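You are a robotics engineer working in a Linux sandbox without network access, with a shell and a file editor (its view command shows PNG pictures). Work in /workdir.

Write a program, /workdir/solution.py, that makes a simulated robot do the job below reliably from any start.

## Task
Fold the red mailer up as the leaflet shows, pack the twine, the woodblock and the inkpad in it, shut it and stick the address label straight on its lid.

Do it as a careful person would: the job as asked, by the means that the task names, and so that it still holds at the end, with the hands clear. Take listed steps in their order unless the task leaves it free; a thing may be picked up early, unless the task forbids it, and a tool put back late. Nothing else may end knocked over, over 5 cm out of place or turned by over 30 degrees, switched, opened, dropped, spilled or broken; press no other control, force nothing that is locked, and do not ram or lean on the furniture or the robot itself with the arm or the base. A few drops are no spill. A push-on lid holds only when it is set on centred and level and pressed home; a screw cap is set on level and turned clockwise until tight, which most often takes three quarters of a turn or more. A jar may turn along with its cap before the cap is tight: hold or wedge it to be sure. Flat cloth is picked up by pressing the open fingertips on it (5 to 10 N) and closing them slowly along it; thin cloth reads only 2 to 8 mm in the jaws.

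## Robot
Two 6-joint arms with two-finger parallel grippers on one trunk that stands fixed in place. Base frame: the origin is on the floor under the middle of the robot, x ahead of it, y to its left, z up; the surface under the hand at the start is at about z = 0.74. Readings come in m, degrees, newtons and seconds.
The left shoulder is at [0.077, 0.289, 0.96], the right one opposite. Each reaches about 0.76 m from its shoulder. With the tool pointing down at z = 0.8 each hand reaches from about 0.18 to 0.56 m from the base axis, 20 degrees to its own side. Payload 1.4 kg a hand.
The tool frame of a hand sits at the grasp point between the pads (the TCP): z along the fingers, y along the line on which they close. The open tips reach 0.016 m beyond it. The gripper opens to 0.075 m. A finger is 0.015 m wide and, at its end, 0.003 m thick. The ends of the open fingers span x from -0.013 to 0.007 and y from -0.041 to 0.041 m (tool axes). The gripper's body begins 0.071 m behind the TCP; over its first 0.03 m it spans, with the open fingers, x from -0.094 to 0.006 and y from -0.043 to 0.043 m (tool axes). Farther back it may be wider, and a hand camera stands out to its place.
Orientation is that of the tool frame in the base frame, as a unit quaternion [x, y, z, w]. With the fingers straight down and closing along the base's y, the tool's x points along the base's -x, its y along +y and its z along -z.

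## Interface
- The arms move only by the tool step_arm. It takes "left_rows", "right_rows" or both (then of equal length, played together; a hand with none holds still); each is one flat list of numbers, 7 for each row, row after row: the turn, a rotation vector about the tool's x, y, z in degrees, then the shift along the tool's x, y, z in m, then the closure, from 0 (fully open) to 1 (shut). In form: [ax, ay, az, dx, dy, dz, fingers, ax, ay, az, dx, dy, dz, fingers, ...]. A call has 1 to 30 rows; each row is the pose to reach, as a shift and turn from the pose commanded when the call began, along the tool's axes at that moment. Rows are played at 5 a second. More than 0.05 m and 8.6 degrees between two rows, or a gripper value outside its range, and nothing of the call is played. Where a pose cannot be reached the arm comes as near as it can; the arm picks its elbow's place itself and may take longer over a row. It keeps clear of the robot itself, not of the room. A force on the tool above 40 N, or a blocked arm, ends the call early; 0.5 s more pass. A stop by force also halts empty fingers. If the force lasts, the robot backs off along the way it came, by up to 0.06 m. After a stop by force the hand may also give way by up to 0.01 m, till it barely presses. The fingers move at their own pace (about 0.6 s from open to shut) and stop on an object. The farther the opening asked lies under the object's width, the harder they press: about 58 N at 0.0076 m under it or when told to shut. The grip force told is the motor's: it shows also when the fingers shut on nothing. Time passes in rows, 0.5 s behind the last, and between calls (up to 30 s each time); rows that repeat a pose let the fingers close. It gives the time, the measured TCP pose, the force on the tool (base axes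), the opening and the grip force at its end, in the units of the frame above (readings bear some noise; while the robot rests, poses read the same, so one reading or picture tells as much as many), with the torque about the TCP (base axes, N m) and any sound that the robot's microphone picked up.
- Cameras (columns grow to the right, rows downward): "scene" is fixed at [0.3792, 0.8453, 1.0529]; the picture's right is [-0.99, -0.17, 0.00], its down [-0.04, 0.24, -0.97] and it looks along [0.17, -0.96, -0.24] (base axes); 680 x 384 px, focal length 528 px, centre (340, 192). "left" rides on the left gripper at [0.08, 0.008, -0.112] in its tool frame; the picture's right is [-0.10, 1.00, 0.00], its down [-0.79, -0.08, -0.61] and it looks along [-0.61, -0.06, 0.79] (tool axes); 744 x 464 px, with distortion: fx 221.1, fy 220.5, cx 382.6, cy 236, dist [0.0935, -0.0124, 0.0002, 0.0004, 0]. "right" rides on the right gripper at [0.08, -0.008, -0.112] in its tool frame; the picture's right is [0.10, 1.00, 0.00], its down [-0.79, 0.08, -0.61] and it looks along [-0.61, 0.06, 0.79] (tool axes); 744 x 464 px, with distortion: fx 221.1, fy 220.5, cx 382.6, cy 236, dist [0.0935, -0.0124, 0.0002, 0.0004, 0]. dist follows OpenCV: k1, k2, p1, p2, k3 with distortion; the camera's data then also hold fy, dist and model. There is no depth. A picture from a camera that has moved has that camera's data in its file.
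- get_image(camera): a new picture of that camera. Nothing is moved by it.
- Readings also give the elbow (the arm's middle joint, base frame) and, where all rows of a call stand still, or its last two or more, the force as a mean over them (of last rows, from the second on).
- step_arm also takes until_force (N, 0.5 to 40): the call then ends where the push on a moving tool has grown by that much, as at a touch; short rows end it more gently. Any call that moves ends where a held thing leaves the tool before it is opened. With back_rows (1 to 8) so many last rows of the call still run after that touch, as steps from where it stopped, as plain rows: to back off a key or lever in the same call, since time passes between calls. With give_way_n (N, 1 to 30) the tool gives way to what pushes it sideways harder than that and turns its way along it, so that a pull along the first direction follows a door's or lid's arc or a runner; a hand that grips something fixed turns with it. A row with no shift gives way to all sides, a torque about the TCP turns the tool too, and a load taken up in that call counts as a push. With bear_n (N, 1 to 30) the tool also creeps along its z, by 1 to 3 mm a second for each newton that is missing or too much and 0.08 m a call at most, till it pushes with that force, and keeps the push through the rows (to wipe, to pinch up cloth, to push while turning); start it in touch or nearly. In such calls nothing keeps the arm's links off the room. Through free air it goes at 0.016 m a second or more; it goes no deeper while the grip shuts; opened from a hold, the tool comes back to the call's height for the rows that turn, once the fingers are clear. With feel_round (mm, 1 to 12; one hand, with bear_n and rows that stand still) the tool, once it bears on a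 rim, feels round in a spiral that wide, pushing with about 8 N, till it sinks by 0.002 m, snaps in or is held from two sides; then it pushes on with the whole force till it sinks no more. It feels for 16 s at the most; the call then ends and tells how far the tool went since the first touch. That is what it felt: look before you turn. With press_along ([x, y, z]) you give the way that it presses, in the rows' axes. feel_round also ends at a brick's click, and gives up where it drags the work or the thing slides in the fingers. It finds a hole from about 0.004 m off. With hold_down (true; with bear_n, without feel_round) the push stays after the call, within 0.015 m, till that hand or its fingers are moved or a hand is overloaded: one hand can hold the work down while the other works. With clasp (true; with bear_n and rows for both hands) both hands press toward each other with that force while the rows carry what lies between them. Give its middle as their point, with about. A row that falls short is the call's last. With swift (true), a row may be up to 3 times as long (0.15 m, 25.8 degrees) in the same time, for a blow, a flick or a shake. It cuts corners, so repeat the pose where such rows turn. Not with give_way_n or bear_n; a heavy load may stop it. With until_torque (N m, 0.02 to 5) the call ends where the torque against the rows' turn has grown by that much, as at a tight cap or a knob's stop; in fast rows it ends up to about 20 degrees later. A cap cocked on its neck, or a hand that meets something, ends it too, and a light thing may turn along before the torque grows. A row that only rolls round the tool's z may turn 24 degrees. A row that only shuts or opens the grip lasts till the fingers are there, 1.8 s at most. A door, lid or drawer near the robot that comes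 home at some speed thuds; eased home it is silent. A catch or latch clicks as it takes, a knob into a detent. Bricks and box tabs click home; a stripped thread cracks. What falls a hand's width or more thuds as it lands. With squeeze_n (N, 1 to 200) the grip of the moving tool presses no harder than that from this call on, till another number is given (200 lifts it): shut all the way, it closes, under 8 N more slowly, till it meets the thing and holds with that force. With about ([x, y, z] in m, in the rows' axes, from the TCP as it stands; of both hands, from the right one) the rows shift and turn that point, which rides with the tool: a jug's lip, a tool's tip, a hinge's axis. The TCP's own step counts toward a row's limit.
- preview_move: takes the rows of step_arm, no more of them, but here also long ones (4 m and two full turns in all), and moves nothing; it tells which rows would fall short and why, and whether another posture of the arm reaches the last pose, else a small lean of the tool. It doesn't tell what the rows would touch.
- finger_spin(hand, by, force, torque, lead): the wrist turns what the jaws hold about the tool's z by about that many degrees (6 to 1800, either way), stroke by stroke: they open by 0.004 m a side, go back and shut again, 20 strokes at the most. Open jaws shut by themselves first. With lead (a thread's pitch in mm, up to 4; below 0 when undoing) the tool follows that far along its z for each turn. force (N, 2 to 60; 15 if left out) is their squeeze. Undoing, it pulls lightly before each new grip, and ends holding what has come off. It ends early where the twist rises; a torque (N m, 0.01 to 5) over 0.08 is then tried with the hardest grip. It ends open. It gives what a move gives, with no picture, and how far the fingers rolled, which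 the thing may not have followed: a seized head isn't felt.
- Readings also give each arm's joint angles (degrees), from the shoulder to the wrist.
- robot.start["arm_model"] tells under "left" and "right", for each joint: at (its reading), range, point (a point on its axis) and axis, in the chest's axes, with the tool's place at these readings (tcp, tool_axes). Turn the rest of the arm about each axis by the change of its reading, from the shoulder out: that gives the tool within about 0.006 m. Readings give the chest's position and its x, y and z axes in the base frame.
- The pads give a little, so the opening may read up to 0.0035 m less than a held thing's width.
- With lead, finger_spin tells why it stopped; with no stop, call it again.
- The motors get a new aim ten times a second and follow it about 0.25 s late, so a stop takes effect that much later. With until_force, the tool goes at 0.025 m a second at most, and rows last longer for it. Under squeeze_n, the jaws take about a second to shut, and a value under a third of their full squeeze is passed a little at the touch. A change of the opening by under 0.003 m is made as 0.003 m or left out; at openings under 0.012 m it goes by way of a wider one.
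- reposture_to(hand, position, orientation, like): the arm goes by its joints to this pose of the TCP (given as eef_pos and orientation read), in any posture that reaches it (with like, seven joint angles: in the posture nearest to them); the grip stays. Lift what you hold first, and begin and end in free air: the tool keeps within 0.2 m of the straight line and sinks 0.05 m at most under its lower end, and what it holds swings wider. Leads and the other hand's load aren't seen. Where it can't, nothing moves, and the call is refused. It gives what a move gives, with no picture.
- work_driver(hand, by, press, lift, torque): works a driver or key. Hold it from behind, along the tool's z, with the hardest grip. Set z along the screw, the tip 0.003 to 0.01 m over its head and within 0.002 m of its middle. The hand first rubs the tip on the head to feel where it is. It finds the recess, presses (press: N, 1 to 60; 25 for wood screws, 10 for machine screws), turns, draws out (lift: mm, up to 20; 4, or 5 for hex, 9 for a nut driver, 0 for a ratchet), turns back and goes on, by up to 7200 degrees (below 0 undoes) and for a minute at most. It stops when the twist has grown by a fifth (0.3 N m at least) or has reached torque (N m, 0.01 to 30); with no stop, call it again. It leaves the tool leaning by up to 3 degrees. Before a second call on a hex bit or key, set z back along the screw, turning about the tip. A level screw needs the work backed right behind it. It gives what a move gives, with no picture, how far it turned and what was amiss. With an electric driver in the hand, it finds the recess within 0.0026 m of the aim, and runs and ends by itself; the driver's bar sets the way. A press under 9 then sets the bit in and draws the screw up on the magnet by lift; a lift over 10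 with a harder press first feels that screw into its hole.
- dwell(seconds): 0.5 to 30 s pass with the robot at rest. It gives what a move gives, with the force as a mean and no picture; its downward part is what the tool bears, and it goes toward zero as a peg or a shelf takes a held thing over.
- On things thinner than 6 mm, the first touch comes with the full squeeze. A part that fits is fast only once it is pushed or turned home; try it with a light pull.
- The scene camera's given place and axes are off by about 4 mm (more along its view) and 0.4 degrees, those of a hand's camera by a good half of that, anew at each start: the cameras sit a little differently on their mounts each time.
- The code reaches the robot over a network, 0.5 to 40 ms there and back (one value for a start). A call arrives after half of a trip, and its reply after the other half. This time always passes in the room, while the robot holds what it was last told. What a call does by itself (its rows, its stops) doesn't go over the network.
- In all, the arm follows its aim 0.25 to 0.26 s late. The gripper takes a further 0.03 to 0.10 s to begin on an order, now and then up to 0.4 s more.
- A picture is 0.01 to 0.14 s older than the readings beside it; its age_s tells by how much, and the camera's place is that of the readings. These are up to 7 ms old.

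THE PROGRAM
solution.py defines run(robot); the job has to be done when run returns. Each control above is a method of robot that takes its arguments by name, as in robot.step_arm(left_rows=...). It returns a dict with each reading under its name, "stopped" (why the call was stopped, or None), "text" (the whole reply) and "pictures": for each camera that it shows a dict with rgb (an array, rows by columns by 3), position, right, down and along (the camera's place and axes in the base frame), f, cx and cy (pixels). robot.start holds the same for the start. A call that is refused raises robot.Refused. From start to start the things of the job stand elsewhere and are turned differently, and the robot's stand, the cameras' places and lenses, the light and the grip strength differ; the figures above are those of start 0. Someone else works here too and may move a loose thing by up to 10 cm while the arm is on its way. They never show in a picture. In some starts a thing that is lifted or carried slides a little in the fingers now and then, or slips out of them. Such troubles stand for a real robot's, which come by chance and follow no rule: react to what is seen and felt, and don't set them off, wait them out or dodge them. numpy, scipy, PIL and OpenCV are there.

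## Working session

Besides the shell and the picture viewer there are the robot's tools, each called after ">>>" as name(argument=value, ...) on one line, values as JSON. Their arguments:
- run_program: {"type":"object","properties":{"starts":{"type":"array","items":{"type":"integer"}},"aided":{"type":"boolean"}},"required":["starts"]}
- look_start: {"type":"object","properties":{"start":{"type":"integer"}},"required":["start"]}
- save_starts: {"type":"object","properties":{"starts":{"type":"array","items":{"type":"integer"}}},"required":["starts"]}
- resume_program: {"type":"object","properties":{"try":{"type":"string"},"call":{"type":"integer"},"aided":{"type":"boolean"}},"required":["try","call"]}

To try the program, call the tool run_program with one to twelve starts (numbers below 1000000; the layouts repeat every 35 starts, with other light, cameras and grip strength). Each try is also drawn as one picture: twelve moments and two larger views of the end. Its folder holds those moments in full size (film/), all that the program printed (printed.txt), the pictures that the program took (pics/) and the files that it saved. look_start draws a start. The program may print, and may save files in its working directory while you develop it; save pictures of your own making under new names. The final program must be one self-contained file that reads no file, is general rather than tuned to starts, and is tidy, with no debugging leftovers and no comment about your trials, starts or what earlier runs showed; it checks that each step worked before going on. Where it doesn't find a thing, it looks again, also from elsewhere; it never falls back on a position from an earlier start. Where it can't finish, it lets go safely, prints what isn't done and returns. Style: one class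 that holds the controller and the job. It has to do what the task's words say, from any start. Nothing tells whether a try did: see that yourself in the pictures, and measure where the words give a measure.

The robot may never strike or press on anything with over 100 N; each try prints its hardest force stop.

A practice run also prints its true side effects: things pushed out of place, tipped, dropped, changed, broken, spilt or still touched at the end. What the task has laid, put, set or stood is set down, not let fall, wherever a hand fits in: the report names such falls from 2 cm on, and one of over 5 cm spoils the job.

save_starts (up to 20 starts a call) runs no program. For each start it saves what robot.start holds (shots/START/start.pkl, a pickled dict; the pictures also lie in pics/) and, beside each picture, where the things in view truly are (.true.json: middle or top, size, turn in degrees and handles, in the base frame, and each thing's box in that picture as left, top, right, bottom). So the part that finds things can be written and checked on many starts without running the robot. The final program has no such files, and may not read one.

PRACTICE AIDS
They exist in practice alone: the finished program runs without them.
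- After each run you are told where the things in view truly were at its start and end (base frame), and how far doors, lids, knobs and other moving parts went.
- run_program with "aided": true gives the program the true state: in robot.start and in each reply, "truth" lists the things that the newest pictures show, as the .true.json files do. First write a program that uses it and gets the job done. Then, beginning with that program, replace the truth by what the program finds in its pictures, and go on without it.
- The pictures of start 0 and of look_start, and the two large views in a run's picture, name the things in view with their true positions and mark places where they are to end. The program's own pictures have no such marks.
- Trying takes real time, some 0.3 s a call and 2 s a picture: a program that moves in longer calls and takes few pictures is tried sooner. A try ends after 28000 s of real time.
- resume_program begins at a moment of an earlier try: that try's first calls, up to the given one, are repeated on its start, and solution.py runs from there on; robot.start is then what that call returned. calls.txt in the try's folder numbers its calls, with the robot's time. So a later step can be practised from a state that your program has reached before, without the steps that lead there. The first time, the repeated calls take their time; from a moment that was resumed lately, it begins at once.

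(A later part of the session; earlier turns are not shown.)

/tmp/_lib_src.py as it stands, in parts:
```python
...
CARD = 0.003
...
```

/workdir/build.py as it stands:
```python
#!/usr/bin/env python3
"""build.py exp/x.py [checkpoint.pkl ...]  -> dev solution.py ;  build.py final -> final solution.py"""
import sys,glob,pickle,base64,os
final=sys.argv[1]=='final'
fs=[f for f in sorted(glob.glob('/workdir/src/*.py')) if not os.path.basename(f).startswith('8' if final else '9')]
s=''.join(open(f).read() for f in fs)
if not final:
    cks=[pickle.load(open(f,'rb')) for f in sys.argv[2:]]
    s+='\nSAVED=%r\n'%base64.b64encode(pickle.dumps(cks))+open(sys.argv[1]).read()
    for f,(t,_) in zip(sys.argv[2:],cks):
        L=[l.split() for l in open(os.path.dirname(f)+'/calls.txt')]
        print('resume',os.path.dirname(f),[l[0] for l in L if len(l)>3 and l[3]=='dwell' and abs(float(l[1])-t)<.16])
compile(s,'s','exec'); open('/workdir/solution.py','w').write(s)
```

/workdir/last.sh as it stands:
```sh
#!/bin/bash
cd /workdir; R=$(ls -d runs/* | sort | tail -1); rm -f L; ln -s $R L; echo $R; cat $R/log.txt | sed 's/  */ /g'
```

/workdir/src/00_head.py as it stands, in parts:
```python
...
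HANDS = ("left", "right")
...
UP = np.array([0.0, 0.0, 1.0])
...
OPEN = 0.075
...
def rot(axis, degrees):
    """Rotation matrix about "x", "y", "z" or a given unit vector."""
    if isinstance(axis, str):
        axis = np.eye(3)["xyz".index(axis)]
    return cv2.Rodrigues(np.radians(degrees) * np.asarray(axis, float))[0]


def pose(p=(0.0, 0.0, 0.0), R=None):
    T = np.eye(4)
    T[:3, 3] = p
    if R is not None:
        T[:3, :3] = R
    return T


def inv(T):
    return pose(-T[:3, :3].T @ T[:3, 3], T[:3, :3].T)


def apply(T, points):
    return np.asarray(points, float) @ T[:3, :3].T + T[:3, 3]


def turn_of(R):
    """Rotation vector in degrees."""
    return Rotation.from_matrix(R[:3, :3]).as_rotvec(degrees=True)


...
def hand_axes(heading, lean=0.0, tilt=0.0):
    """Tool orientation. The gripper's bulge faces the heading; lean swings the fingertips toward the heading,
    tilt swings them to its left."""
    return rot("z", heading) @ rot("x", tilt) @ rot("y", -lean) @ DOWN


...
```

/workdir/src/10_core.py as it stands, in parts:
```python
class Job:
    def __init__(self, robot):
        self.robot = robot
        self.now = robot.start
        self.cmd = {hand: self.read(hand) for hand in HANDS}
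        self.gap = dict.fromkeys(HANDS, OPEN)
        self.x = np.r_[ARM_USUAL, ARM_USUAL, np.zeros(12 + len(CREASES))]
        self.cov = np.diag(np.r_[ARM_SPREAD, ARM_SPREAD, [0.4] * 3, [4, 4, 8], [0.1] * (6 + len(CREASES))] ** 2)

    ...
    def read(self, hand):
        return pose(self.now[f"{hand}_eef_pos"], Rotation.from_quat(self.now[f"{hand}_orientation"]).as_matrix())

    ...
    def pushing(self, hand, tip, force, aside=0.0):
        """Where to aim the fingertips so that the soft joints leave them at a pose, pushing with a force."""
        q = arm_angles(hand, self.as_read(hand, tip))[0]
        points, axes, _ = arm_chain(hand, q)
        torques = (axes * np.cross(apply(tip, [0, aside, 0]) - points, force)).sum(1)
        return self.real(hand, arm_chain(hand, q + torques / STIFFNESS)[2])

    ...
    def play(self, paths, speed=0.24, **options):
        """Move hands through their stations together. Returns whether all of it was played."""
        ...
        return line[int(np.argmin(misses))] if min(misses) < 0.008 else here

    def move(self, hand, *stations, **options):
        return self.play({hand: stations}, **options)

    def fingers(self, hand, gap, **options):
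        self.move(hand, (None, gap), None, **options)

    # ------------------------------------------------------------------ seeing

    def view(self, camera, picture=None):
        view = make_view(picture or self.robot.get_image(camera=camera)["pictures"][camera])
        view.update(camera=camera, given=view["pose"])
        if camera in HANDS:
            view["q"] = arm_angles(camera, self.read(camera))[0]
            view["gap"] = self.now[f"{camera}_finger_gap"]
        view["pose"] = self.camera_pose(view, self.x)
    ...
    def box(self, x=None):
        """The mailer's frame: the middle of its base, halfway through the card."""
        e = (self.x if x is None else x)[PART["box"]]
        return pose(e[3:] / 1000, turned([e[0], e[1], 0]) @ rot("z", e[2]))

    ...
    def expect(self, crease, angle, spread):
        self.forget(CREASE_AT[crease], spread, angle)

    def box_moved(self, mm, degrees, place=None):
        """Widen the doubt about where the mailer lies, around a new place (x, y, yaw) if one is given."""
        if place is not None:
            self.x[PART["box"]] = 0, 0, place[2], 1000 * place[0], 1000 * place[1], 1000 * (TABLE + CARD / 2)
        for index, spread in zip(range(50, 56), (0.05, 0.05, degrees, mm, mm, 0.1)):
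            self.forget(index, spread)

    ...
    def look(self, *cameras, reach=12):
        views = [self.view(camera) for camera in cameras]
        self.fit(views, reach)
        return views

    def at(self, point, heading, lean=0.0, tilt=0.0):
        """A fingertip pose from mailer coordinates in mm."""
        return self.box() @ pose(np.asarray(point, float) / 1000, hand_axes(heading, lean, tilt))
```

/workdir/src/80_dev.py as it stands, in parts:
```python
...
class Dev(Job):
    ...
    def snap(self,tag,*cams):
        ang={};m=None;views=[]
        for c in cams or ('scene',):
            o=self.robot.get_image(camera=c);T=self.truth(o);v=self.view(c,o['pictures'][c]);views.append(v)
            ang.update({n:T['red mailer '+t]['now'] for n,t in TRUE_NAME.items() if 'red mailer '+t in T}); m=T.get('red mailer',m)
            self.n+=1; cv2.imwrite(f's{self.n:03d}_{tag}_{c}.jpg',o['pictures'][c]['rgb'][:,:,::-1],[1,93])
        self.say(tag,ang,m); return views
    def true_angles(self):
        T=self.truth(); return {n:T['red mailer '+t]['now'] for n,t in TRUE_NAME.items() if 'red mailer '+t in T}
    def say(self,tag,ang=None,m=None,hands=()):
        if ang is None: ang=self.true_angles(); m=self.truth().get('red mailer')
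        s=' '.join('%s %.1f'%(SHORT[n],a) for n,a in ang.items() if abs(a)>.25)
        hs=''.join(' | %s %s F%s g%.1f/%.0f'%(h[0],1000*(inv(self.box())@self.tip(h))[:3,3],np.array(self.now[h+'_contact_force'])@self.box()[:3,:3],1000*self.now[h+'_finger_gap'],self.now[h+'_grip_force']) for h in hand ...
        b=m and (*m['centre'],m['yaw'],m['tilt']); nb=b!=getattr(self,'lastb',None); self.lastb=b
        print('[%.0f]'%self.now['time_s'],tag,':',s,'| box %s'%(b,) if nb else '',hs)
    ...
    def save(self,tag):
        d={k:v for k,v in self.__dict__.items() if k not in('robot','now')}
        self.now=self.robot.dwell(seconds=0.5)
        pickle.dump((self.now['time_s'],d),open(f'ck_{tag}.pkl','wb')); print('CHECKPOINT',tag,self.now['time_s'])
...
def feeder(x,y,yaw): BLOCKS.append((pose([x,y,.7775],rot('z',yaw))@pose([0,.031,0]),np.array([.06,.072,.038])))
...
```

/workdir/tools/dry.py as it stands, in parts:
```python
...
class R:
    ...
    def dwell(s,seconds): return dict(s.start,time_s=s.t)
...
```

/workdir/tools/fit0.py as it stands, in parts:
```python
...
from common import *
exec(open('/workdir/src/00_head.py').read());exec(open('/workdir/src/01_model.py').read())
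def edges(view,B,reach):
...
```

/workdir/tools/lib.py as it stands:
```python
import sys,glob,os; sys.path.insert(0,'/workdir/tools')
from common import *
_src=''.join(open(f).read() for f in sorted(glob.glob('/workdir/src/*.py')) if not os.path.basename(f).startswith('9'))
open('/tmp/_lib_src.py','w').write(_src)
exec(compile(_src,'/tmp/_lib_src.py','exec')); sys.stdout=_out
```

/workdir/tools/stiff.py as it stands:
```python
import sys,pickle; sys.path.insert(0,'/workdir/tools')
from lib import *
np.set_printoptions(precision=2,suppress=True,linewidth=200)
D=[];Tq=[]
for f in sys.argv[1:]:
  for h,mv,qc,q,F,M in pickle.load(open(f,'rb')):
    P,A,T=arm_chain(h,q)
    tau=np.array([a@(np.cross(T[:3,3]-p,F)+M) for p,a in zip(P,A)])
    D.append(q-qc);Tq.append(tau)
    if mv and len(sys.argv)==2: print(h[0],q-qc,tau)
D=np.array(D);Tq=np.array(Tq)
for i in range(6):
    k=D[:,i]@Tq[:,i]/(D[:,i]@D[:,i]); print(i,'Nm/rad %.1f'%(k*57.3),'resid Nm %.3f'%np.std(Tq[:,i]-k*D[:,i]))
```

>>> resume_program(try="runs/019_start18", call=37, aided=true)

```text
start 18: the program ran to its end; ended at 74 s after 25 calls; force stops 0; side effects: none; picture: runs/023_start18/film.png
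truly, at the start (base frame, m): red mailer middle [0.412, -0.105, 0.741], turned -5.0 degrees; twine middle [0.256, 0.166, 0.749], turned -22.0 degrees; red mailer inside top [0.412, -0.101, 0.743], turned -5.0 degrees; woodblock middle [0.309, 0.249, 0.749], turned 77.0 degrees; inkpad middle [0.532, 0.226, 0.749], turned -88.0 degrees; address label middle [0.517, -0.427, 0.815], turned -65.0 degrees; red mailer left lid wing middle [0.328, 0.073, 0.741], turned to 0.0 degrees (shut 90.0, open 0.0); red mailer left front ear middle [0.296, -0.18, 0.741], turned to -0.0 degrees (shut 90.0, open 0.0); red mailer front wall middle [0.405, -0.19, 0.741], turned to 0.0 degrees (shut 90.0, open 0.0); red mailer lid middle [0.425, 0.064, 0.741], turned to -0.0 degrees (shut 90.0, open 0.0); red mailer left back ear middle [0.309, -0.012, 0.741], turned to 0.0 degrees (shut 90.0, open 0.0); red mailer left outer wall middle [0.295, -0.095, 0.741], turned to -0.0 degrees (shut 90.0, open 0.0); red mailer tuck flap middle [0.432, 0.144, 0.741], turned to -0.0 degrees (shut 90.0, open 0.0); red mailer left wall top middle [0.262, -0.093, 0.741], turned to 0.0 degrees (shut 90.0, open 0.0); red mailer left inner wall middle [0.231, -0.09, 0.741], turned to 0.0 degrees (shut 90.0, open 0.0); red mailer back wall middle [0.419, -0.019, 0.741], turned to -0.0 degrees (shut 90.0, open 0.0)
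truly, at the end (base frame, m): red mailer middle [0.409, -0.087, 0.742], turned -6.0 degrees; twine middle [0.256, 0.166, 0.749], turned -22.0 degrees; red mailer inside top [0.41, -0.083, 0.743], turned -6.0 degrees; woodblock middle [0.309, 0.249, 0.749], turned 77.0 degrees; inkpad middle [0.532, 0.226, 0.749], turned -88.0 degrees; address label middle [0.517, -0.427, 0.815], turned -65.0 degrees; red mailer back wall middle [0.418, -0.002, 0.742], turned to -0.0 degrees (shut 90.0, open 0.0); red mailer left back ear middle [0.309, 0.008, 0.742], turned to 0.1 degrees (shut 90.0, open 0.0); red mailer left outer wall middle [0.293, -0.075, 0.742], turned to 0.0 degrees (shut 90.0, open 0.0); red mailer right back ear middle [0.527, -0.015, 0.742], turned to 0.1 degrees (shut 90.0, open 0.0); red mailer lid middle [0.427, 0.081, 0.742], turned to 0.0 degrees (shut 90.0, open 0.0); red mailer front wall middle [0.4, -0.172, 0.742], turned to 0.2 degrees (shut 90.0, open 0.0); red mailer right outer wall middle [0.526, -0.1, 0.742], turned to 0.2 degrees (shut 90.0, open 0.0); red mailer left wall top middle [0.26, -0.071, 0.742], turned to 0.0 degrees (shut 90.0, open 0.0); red mailer left lid wing middle [0.33, 0.093, 0.742], turned to 0.1 degrees (shut 90.0, open 0.0); red mailer left front ear middle [0.291, -0.159, 0.742], turned to 0.0 degrees (shut 90.0, open 0.0)
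truly, parts that move: red mailer left lid wing turns from 90 (shut) to 0 (open) degrees: 0 at the start, 0 to 0.1 on the way, 0.1 at the end; red mailer left front ear turns from 90 (shut) to 0 (open) degrees: -0 at the start, -0 to -0 on the way, 0 at the end; red mailer front wall turns from 90 (shut) to 0 (open) degrees: 0 at the start, 0 to 0.2 on the way, 0.2 at the end; red mailer lid turns from 90 (shut) to 0 (open) degrees: -0 at the start, -0.1 to 0.1 on the way, 0 at the end; red mailer left back ear turns from 90 (shut) to 0 (open) degrees: 0 at the start, 0 to 0.1 on the way, 0.1 at the end; red mailer left outer wall turns from 90 (shut) to 0 (open) degrees: -0 at the start, -0 to 0.3 on the way, 0 at the end; red mailer tuck flap turns from 90 (shut) to 0 (open) degrees: -0 at the start, -0 to -0 on the way, -0 at the end; red mailer left wall top turns from 90 (shut) to 0 (open) degrees: 0 at the start, 0 to 0 on the way, 0 at the end
 -18.7] [29. -6.  9.]
real 27
```

```bash
cd /workdir && ./last.sh; python3 tools/stiff.py runs/0[12]*/rec.pkl
```

```text
runs/023_start18
[49] press 5 : | box (0.412, -0.105, 0.741, -5.0, 0) | r [ 1.5 40.1 1. ] F[3.1 3. 6.8] g74.9/0
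[50] half : | box (0.41, -0.091, 0.742, -4.0, 0) | r [-3.6 60.1 1.9] F[-1.7 -4.9 6.3] g74.9/0
[51] end (0, 0.06) 0 : | box (0.407, -0.067, 0.742, -4.0, 0) | r [-7.8 89.9 1.8] F[-4.2 -6.3 6.5] g74.9/0
[-2.2 0.8 0.7] [11. 0. 0.]
[54] press 12 : | box (0.408, -0.066, 0.741, -4.0, 0) | r [ 0.5 39.7 -0.5] F[ 1.6 1. 13.4] g74.9/0
[56] half : Louter 0.3 | box (0.409, -0.072, 0.741, -4.0, 0) | r [ 2.6 29.5 2.5] F[ 1.2 7.6 16.9] g74.5/0
[57] end (0, -0.06) 0 : Router 0.5 | box (0.411, -0.095, 0.741, -5.0, 0) | r [6.8 3.7 3.2] F[ 0.9 7.4 16.2] g74.1/0
[ 5. -0.4 -1. ] [-57. -4. 6.]
[60] press 5 : Router 0.3 | box (0.411, -0.097, 0.741, -5.0, 0) | r [-0.3 40.6 1.1] F[4.1 3.3 7.9] g74.9/0
[61] half : | box (0.41, -0.097, 0.741, -6.0, 0) | r [ 2.7 41.5 0.8] F[-1.1 -1.7 7.7] g74.9/0
[62] end (0, 0) -30 : | box (0.409, -0.097, 0.741, -6.0, 0) | r [ 6.7 40.1 0.8] F[4. 1.8 8.5] g74.9/0
[ 0.3 -1.4 -29.4] [-32. 15. 17.]
[66] press 12 : | box (0.409, -0.098, 0.741, -7.0, 0) | r [ 0.6 39.4 -0.3] F[ 3.9 2.3 14. ] g74.9/0
[66] half : | box (0.409, -0.098, 0.741, -6.0, 0) | r [-3. 38.2 -0.3] F[-2.4 -3.7 13.5] g74.9/0
[67] end (0, 0) 30 : | box (0.41, -0.097, 0.741, -5.0, 0) | r [-3.1 37.8 -0.2] F[-2.3 -2.7 12.5] g74.9/0
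[-0.5 0.9 27.9] [ 0. -4. -38.]
[71] press 8 : | r [-0. 39.1 0.7] F[2.7 3.5 8.8] g74.9/0
[72] half : | box (0.409, -0.095, 0.742, -5.0, 0) | r [-7.3 44.9 1.8] F[-1.8 -5.1 7.7] g74.9/0
[73] end (0, 0.03) -20 : | box (0.409, -0.088, 0.742, -6.0, 0) | r [-12.2 55. 2.4] F[-3.8 -7.4 9. ] g74.5/0
[ -3.4 2. -18.7] [29. -6. 9.]
real 27
0 Nm/rad 130.1 resid Nm 0.750
1 Nm/rad 324.0 resid Nm 1.600
2 Nm/rad 185.8 resid Nm 1.398
3 Nm/rad 18.4 resid Nm 0.418
4 Nm/rad 11.7 resid Nm 0.215
5 Nm/rad 7.9 resid Nm 0.112
```

```bash
cd /workdir && python3 - <<'E'
s=open('src/10_core.py').read()
i=s.index("    def at(self")
s=s[:i]+'''    def at(self, point, heading=0.0, lean=0.0, tilt=0.0):
        """A fingertip pose from mailer coordinates in mm, mirrored left to right if the work is."""
        if self.mirror < 0:
            heading, tilt = 180 - heading, -tilt
        return self.box() @ pose(np.multiply(point, [self.mirror, 1, 1]) / 1000, hand_axes(heading, lean, tilt))

    def way(self, vector):
        """A direction or force from mailer axes, mirrored likewise."""
        return self.box()[:3, :3] @ np.multiply(vector, [self.mirror, 1, 1])
'''
s=s.replace("        self.gap = dict.fromkeys(HANDS, OPEN)\n","        self.gap = dict.fromkeys(HANDS, OPEN)\n        self.mirror = 1\n")
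s=s.replace('''    # ------------------------------------------------------------------ seeing''','''    def wait(self, seconds):
        self.now = self.robot.dwell(seconds=seconds)

    def press(self, hand, tip, force=18.0):
        """Set the shut fingertips on the card and bear down on it."""
        self.move(hand, (raised(tip, 0.008), 0))
        self.move(hand, raised(tip, -0.002), None, self.pushing(hand, tip, -force * UP), speed=0.05)

    # ------------------------------------------------------------------ seeing''')
open('src/10_core.py','w').write(s)
s=open('src/00_head.py').read()
s=s.replace("def turn_of(R):","def raised(T, height):\n    return pose(height * UP) @ T\n\n\ndef cos_sin(degrees):\n    return np.array([np.cos(np.radians(degrees)), np.sin(np.radians(degrees))])\n\n\ndef turn_of(R):")
open('src/00_head.py','w').write(s)
E
cat > src/30_fold.py <<'E'

    # ------------------------------------------------------------------ folding

    def pry(self, hand, edge, heading, inward):
        """Bend a flat flap up far enough for a finger to get under it.

        One finger bears on the card behind the crease, the other grips the flap's edge, and the hand rolls over
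        the first. inward is 1 if the card lies to the left of the heading, else -1."""
        rim = self.at([*edge, 0], heading)
        side = inward * self.mirror
        into = side * rim[:3, 1]

        def station(spot, gap, roll, push=0.0, bear=0.0):
            tip = pose(spot, rim[:3, :3] @ rot("x", side * roll)) @ pose([0, -side * gap / 2, 0])
            return self.pushing(hand, tip, push * into - bear * UP, side * gap / 2)

        spot = rim[:3, 3] + 0.071 * into + CARD / 2 * UP
        self.move(hand, (station(spot + 0.02 * UP, OPEN, -2.8), OPEN), station(spot + 0.004 * UP, OPEN, -2.8), None)
        self.move(hand, station(spot - 0.003 * UP, OPEN, -2.8), None, station(spot, OPEN, -2.8, 0, 20),
                  (station(spot, 0.071, -2.6, 8, 20), 0.069), (station(spot, 0.069, -1.8, 8, 20), 0.065), speed=0.05)
        self.say('sq', hands=[hand])
        for roll, gap in ((8, 0.0645), (16, 0.062), (24, 0.0595)):
            width = self.now[f"{hand}_finger_gap"]
            spot[:2] = apply(self.tip(hand), [0, side * width / 2, 0])[:2]
            self.move(hand, (station(spot, width, roll, 8, 20), gap), speed=0.04)
            self.say('roll', hands=[hand])
        self.wait(3)
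        self.say('held', hands=[hand])
        self.move(hand, (station(spot - 0.002 * UP, OPEN, 24), OPEN), None, station(spot + 0.02 * UP, OPEN, 16))
        self.say('pried', hands=[hand])

    def behind(self, wall, x, angle, radius, tilt):
        """Fingertips behind the front (-1) or back (1) wall when it stands at an angle."""
        c, s = cos_sin(angle)
        return self.at([x, wall * (56.5 + radius * c + 3 * s), radius * s - 3 * c], 0, 0, -wall * tilt)
E
cat > exp/e9.py <<'E'
TAIL=30
feeder(.517,-.427,-65)
def experiment(j):
    at=j.at; j.mirror=1; L,F='left','right'
    j.pry(F,(35,-114),0,1)
    j.play({F:[(at([0,-50,40],0,0,40),0)],L:[at([0,240,60])]})
    j.box_moved(3,1); j.expect('front',12,5); j.look(L,F)
    j.pry(L,(0,275),0,-1)
    j.move(L,(at([0,290,40],0,0,-35),0))
    j.box_moved(3,1); j.expect('tuck',12,5); j.look(L,F); print(j.x[50:61])
    j.save('pried')
    j.press(F,at([0,-30,2],0,0,40))
    j.move(L,at([0,288,3],0,0,-38)); j.move(L,at([0,266,3],0,0,-38),speed=.05); j.say('under',hands=[L])
    for a,r,t in ((10,207,38),(25,204,38),(40,200,38),(55,195,38),(70,170,38),(90,120,35),(110,70,25),(125,50,15),(150,48,15)):
        j.move(L,j.behind(1,0,a,r,t),speed=.1); j.say('a%d'%a,hands=[L])
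        if j.true_angles().get('back',a)<a/4: return
    j.snap('back','scene',L,F)
    T=j.behind(1,0,142,48,15); j.move(L,j.pushing(L,T,j.way([0,-8,-11])),speed=.05); j.wait(4); j.say('held',hands=[L])
    j.move(L,j.behind(1,0,110,50,25),j.behind(1,0,60,70,35),speed=.1); j.snap('free','scene',L,F)
    j.save('back')
E
./build.py exp/e9.py runs/019_start18/ck_cal.pkl; python3 tools/dry.py
```

```text
resume runs/019_start18 ['37']
REACH left [array([ 36.,  88.,  14.,  87., 104.,  35.])] self.move(hand, (station(spot, width, roll, 8, 20), gap), speed=0.04)
REACH left [array([ 35.,  86.,  14.,  94., 109.,  33.]), array([ 32.,  71.,  38.,  79., 102.,  29.])] self.move(hand, (station(spot - 0.002 * UP, OPEN, 24), OPEN), None, st
[   0.    -0.    -4.9  410.1 -103.8  741.5   12.    -0.1   -0.    12.     0. ]
dry ok 80.4
```

>>> resume_program(try="runs/019_start18", call=37, aided=true)

```text
start 18: the program ran to its end; ended at 84 s after 31 calls; force stops 0; side effects: kit box is still touched; kit box flap is still touched; picture: runs/024_start18/film.png
truly, at the start (base frame, m): red mailer middle [0.412, -0.105, 0.741], turned -5.0 degrees; twine middle [0.256, 0.166, 0.749], turned -22.0 degrees; red mailer inside top [0.412, -0.101, 0.743], turned -5.0 degrees; woodblock middle [0.309, 0.249, 0.749], turned 77.0 degrees; inkpad middle [0.532, 0.226, 0.749], turned -88.0 degrees; address label middle [0.517, -0.427, 0.815], turned -65.0 degrees; red mailer left lid wing middle [0.328, 0.073, 0.741], turned to 0.0 degrees (shut 90.0, open 0.0); red mailer left front ear middle [0.296, -0.18, 0.741], turned to -0.0 degrees (shut 90.0, open 0.0); red mailer front wall middle [0.405, -0.19, 0.741], turned to 0.0 degrees (shut 90.0, open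 0.0); red mailer lid middle [0.425, 0.064, 0.741], turned to -0.0 degrees (shut 90.0, open 0.0); red mailer left back ear middle [0.309, -0.012, 0.741], turned to 0.0 degrees (shut 90.0, open 0.0); red mailer left outer wall middle [0.295, -0.095, 0.741], turned to -0.0 degrees (shut 90.0, open 0.0); red mailer tuck flap middle [0.432, 0.144, 0.741], turned to -0.0 degrees (shut 90.0, open 0.0); red mailer left wall top middle [0.262, -0.093, 0.741], turned to 0.0 degrees (shut 90.0, open 0.0); red mailer left inner wall middle [0.231, -0.09, 0.741], turned to 0.0 degrees (shut 90.0, open 0.0); red mailer back wall middle [0.419, -0.019, 0.741], turned to -0.0 degrees (shut 90.0, open 0.0)
truly, at the end (base frame, m): red mailer middle [0.41, -0.1, 0.741], turned -4.0 degrees; twine middle [0.256, 0.166, 0.749], turned -22.0 degrees; red mailer inside top [0.41, -0.096, 0.743], turned -4.0 degrees; woodblock middle [0.309, 0.249, 0.749], turned 77.0 degrees; inkpad middle [0.532, 0.226, 0.749], turned -88.0 degrees; address label middle [0.517, -0.427, 0.815], turned -65.0 degrees; red mailer tuck flap middle [0.414, -0.047, 0.871], turned to 19.6 degrees (shut 90.0, open 0.0); red mailer front wall middle [0.403, -0.185, 0.742], turned to 0.2 degrees (shut 90.0, open 0.0); red mailer lid middle [0.417, -0.008, 0.802], turned to 102.9 degrees (shut 90.0, open 0.0); red mailer right front ear middle [0.513, -0.192, 0.742], turned to 0.0 degrees (shut 90.0, open 0.0); red mailer left front ear middle [0.294, -0.176, 0.742], turned to -0.0 degrees (shut 90.0, open 0.0); red mailer right outer wall middle [0.527, -0.109, 0.742], turned to 0.3 degrees (shut 90.0, open 0.0); red mailer right lid wing middle [0.515, -0.016, 0.803], turned to 0.2 degrees (shut 90.0, open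 0.0); red mailer back wall middle [0.416, -0.015, 0.747], turned to 10.3 degrees (shut 90.0, open 0.0); red mailer left outer wall middle [0.293, -0.091, 0.742], turned to 0.1 degrees (shut 90.0, open 0.0); red mailer left lid wing middle [0.319, -0.001, 0.803], turned to 0.1 degrees (shut 90.0, open 0.0)
truly, parts that move: red mailer left lid wing turns from 90 (shut) to 0 (open) degrees: 0 at the start, 0 to 0.1 on the way, 0.1 at the end; red mailer left front ear turns from 90 (shut) to 0 (open) degrees: -0 at the start, -0 to -0 on the way, -0 at the end; red mailer front wall turns from 90 (shut) to 0 (open) degrees: 0 at the start, 0 to 11.7 on the way, 0.2 at the end; red mailer lid turns from 90 (shut) to 0 (open) degrees: -0 at the start, -0.1 to 102.9 on the way, 102.9 at the end; red mailer left back ear turns from 90 (shut) to 0 (open) degrees: 0 at the start, 0 to 0 on the way, 0 at the end; red mailer left outer wall turns from 90 (shut) to 0 (open) degrees: -0 at the start, -0 to 0.2 on the way, 0.1 at the end; red mailer tuck flap turns from 90 (shut) to 0 (open) degrees: -0 at the start, -0 to 34 on the way, 19.6 at the end; red mailer left wall top turns from 90 (shut) to 0 (open) degrees: 0 at the start, 0 to 0 on the way, -0 at the end
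.4  2.   2.1] g0.0/44
real 46
```

```bash
cd /workdir && ./last.sh
```

```text
runs/024_start18
[49] sq : front 0.6 Router 0.6 | box (0.412, -0.105, 0.741, -5.0, 0) | r [ 34.8 -77.5 -1.5] F[ 0.6 -9.3 18.8] g66.7/10
[50] roll : front 11.7 Router 0.8 | box (0.411, -0.103, 0.741, -4.0, 0) | r [ 34.9 -74.8 4. ] F[-1.2 -7.3 16.5] g65.9/6
[50] roll : Rbe 0.3 Router 0.7 | box (0.411, -0.1, 0.741, -4.0, 0) | r [ 35.3 -71.3 7.9] F[-0.3 -6.3 17. ] g60.8/0
[52] roll : Rbe 0.3 Router 0.7 | r [ 35.3 -69. 12.1] F[-0.9 -7.8 18.2] g60.8/0
[55] held : Rbe 0.3 Router 0.7 | r [ 35.3 -69. 12. ] F[ 3.5 -3.5 18.7] g60.8/0
[56] pried : Rbe 0.3 Router 0.7 | box (0.411, -0.099, 0.742, -4.0, 0) | r [ 35.2 -78.2 30. ] F[ 4.4 3.3 -0.8] g74.9/0
[62] sq : tuck 1.7 Router 0.5 | box (0.411, -0.098, 0.742, -4.0, 0) | l [ 0.2 238.6 -2.1] F[ 4.3 5.8 19.7] g68.3/17
[63] roll : tuck 15.2 Router 0.5 | l [ 0.4 237.8 4. ] F[-1.7 8.5 17.1] g66.3/13
[64] roll : tuck 24.5 Router 0.4 | box (0.411, -0.099, 0.742, -4.0, 0) | l [ 0.6 236.3 7.7] F[-0.7 7.7 17.4] g63.6/6
[65] roll : tuck 34.0 Router 0.4 | l [ 0.6 234.6 11.6] F[-2.5 8.5 17. ] g60.5/6
[68] held : tuck 34.0 Router 0.4 | box (0.411, -0.1, 0.742, -4.0, 0) | l [ 0.6 234.4 11.7] F[-0.9 8. 17.5] g60.5/6
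[70] pried : tuck 14.1 Router 0.3 | box (0.41, -0.1, 0.742, -4.0, 0) | l [ -0.2 243. 31.9] F[ 4.7 -2.6 -1.4] g74.9/0
[ 0.1 -0.1 -4.4 409.7 -101.9 741.7 1.5 -0.1 -0.1 14.2 0. ]
CHECKPOINT pried 72.8
[77] under : tuck 14.0 Router 0.3 | box (0.41, -0.1, 0.741, -4.0, 0) | l [ -0.6 269.9 1.4] F[ 4.5 3.8 -1.6] g0.0/43
[78] a10 : back 3.4 lid 4.1 tuck 19.0 Router 0.3 | l [ -1. 265.1 29.9] F[-0.4 3.8 -2.3] g0.0/44
[79] a25 : back 11.6 lid 10.5 tuck 23.7 Router 0.3 | l [ -1.2 247.2 79.2] F[-0.9 0.7 -2.6] g0.0/44
[81] a40 : back 17.8 lid 21.0 tuck 26.6 Router 0.3 | l [ -1.5 215.4 123.1] F[ 6.2 2.8 -1.1] g0.0/43
[82] a55 : back 22.3 lid 36.1 tuck 24.3 Router 0.3 | l [ -1.5 173.3 154.1] F[-2.3 1.1 -1.8] g0.0/43
[83] a70 : back 20.9 lid 60.2 tuck 22.5 Router 0.3 | l [ -0.5 120.7 158.9] F[-3.5 2.9 0.9] g0.0/43
[84] a90 : back 10.3 lid 102.9 tuck 19.6 Router 0.3 | l [ -0.2 59.2 122.4] F[-3.4 2. 2.1] g0.0/44
real 46
```

```bash
cd /workdir && python3 - <<'E'
s=open('src/30_fold.py').read()
a=s.index("        self.move(hand, station(spot - 0.003"); b=s.index("        self.wait(3)")
s=s[:a]+'''        self.move(hand, station(spot - 0.003 * UP, OPEN, -2.8), None, station(spot, OPEN, -2.8, 0, 25),
                  (station(spot, 0.071, -2.8, 5, 25), 0.069), (station(spot, 0.069, -2.2, 5, 25), 0.0635), speed=0.05)
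        self.say('sq', hands=[hand])
        for roll in (8, 16, 24):
            width = self.now[f"{hand}_finger_gap"] - 0.001
            spot[:2] = apply(self.tip(hand), [0, side * width / 2, 0])[:2]
            self.move(hand, (station(spot, width, roll, 5, 25), width - 0.003), speed=0.04)
            self.say('roll', hands=[hand])
'''+s[b:]
open('src/30_fold.py','w').write(s)
E
cat > exp/e9.py <<'E'
TAIL=30
feeder(.517,-.427,-65)
def experiment(j):
    at=j.at; j.mirror=1; L,F='left','right'
    j.pry(F,(35,-114),0,1)
    j.play({F:[(at([0,-50,40],0,0,40),0)]})
    j.box_moved(3,1); j.expect('front',12,5); j.look(L,F)
    j.press(F,at([0,-30,2],0,0,40))
    low=pose([0,-.008,0])
    j.move(L,(at([0,288,4],0,0,-48)@low,.016),None); j.move(L,at([0,259,3],0,0,-48)@low,speed=.05); j.say('under',hands=[L])
    j.move(L,j.behind(1,0,10,201,48)@low,j.behind(1,0,22,199,48)@low,speed=.1); j.say('a',hands=[L])
    j.move(L,(j.behind(1,0,23,199,48),0),None,None); j.say('grip',hands=[L])
    r=np.linalg.norm(1000*apply(inv(j.box()),j.tip(L)[:3,3])-[0,56.5,0]); print(r)
    for a,t in ((45,40),(65,28),(85,18),(100,10)):
        T=j.behind(1,0,a,r,t); T=T@pose(R=rot('y',-a/6))
        j.move(L,j.pushing(L,T,j.way([0,*(4*cos_sin(a))])),speed=.1); j.say('a%d'%a,hands=[L])
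    j.wait(3); j.snap('up','scene',F)
    j.move(L,j.tip(L),(None,.04),None,j.behind(1,0,70,r,30),j.behind(1,0,45,r+40,45),speed=.12); j.say('free')
    j.save('up')
    j.move(L,(j.behind(1,0,25,220,45),0),at([0,110,12],0,0,-45),at([0,80,15],0,0,-45),speed=.1); j.say('in',hands=[L])
    for a,r,t in ((85,45,40),(110,48,30),(125,48,15),(150,48,15)):
        j.move(L,j.behind(1,0,a,r,t),speed=.1); j.say('a%d'%a,hands=[L])
    T=j.behind(1,0,142,48,15); j.move(L,j.pushing(L,T,j.way([0,-8,-11])),speed=.05); j.wait(4); j.say('held',hands=[L])
    j.snap('back','scene',L,F)
    j.move(L,j.behind(1,0,110,50,25),j.behind(1,0,60,70,35),speed=.1); j.snap('free','scene',L,F)
    j.save('back')
E
./build.py exp/e9.py runs/024_start18/ck_pried.pkl; python3 tools/dry.py
```

```text
resume runs/024_start18 ['58']
199.02257347943498
dry ok 107.9
```

```bash
cd /workdir && ls && cat build.py && cat last.sh && wc -l src/*.py && cat exp/e9.py
```

```text
L
build.py
exp
last.sh
pics
runs
shots
solution.py
src
start0
tools
view
#!/usr/bin/env python3
"""build.py exp/x.py [checkpoint.pkl ...]  -> dev solution.py ;  build.py final -> final solution.py"""
import sys,glob,pickle,base64,os
final=sys.argv[1]=='final'
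fs=[f for f in sorted(glob.glob('/workdir/src/*.py')) if not os.path.basename(f).startswith('8' if final else '9')]
s=''.join(open(f).read() for f in fs)
if not final:
    cks=[pickle.load(open(f,'rb')) for f in sys.argv[2:]]
    s+='\nSAVED=%r\n'%base64.b64encode(pickle.dumps(cks))+open(sys.argv[1]).read()
    for f,(t,_) in zip(sys.argv[2:],cks):
        L=[l.split() for l in open(os.path.dirname(f)+'/calls.txt')]
        print('resume',os.path.dirname(f),[l[0] for l in L if len(l)>3 and l[3]=='dwell' and abs(float(l[1])-t)<.16])
compile(s,'s','exec'); open('/workdir/solution.py','w').write(s)
#!/bin/bash
cd /workdir; R=$(ls -d runs/* | sort | tail -1); rm -f L; ln -s $R L; echo $R; cat $R/log.txt | sed 's/  */ /g'
  158 src/00_head.py
  141 src/01_model.py
   31 src/02_state.py
  218 src/10_core.py
   35 src/30_fold.py
   69 src/80_dev.py
   12 src/81_cal.py
  664 total
TAIL=30
feeder(.517,-.427,-65)
def experiment(j):
    at=j.at; j.mirror=1; L,F='left','right'
    j.pry(F,(35,-114),0,1)
    j.play({F:[(at([0,-50,40],0,0,40),0)]})
    j.box_moved(3,1); j.expect('front',12,5); j.look(L,F)
    j.press(F,at([0,-30,2],0,0,40))
    low=pose([0,-.008,0])
    j.move(L,(at([0,288,4],0,0,-48)@low,.016),None); j.move(L,at([0,259,3],0,0,-48)@low,speed=.05); j.say('under',hands=[L])
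    j.move(L,j.behind(1,0,10,201,48)@low,j.behind(1,0,22,199,48)@low,speed=.1); j.say('a',hands=[L])
    j.move(L,(j.behind(1,0,23,199,48),0),None,None); j.say('grip',hands=[L])
    r=np.linalg.norm(1000*apply(inv(j.box()),j.tip(L)[:3,3])-[0,56.5,0]); print(r)
    for a,t in ((45,40),(65,28),(85,18),(100,10)):
        T=j.behind(1,0,a,r,t); T=T@pose(R=rot('y',-a/6))
        j.move(L,j.pushing(L,T,j.way([0,*(4*cos_sin(a))])),speed=.1); j.say('a%d'%a,hands=[L])
    j.wait(3); j.snap('up','scene',F)
    j.move(L,j.tip(L),(None,.04),None,j.behind(1,0,70,r,30),j.behind(1,0,45,r+40,45),speed=.12); j.say('free')
    j.save('up')
    j.move(L,(j.behind(1,0,25,220,45),0),at([0,110,12],0,0,-45),at([0,80,15],0,0,-45),speed=.1); j.say('in',hands=[L])
    for a,r,t in ((85,45,40),(110,48,30),(125,48,15),(150,48,15)):
        j.move(L,j.behind(1,0,a,r,t),speed=.1); j.say('a%d'%a,hands=[L])
    T=j.behind(1,0,142,48,15); j.move(L,j.pushing(L,T,j.way([0,-8,-11])),speed=.05); j.wait(4); j.say('held',hands=[L])
    j.snap('back','scene',L,F)
    j.move(L,j.behind(1,0,110,50,25),j.behind(1,0,60,70,35),speed=.1); j.snap('free','scene',L,F)
    j.save('back')
```

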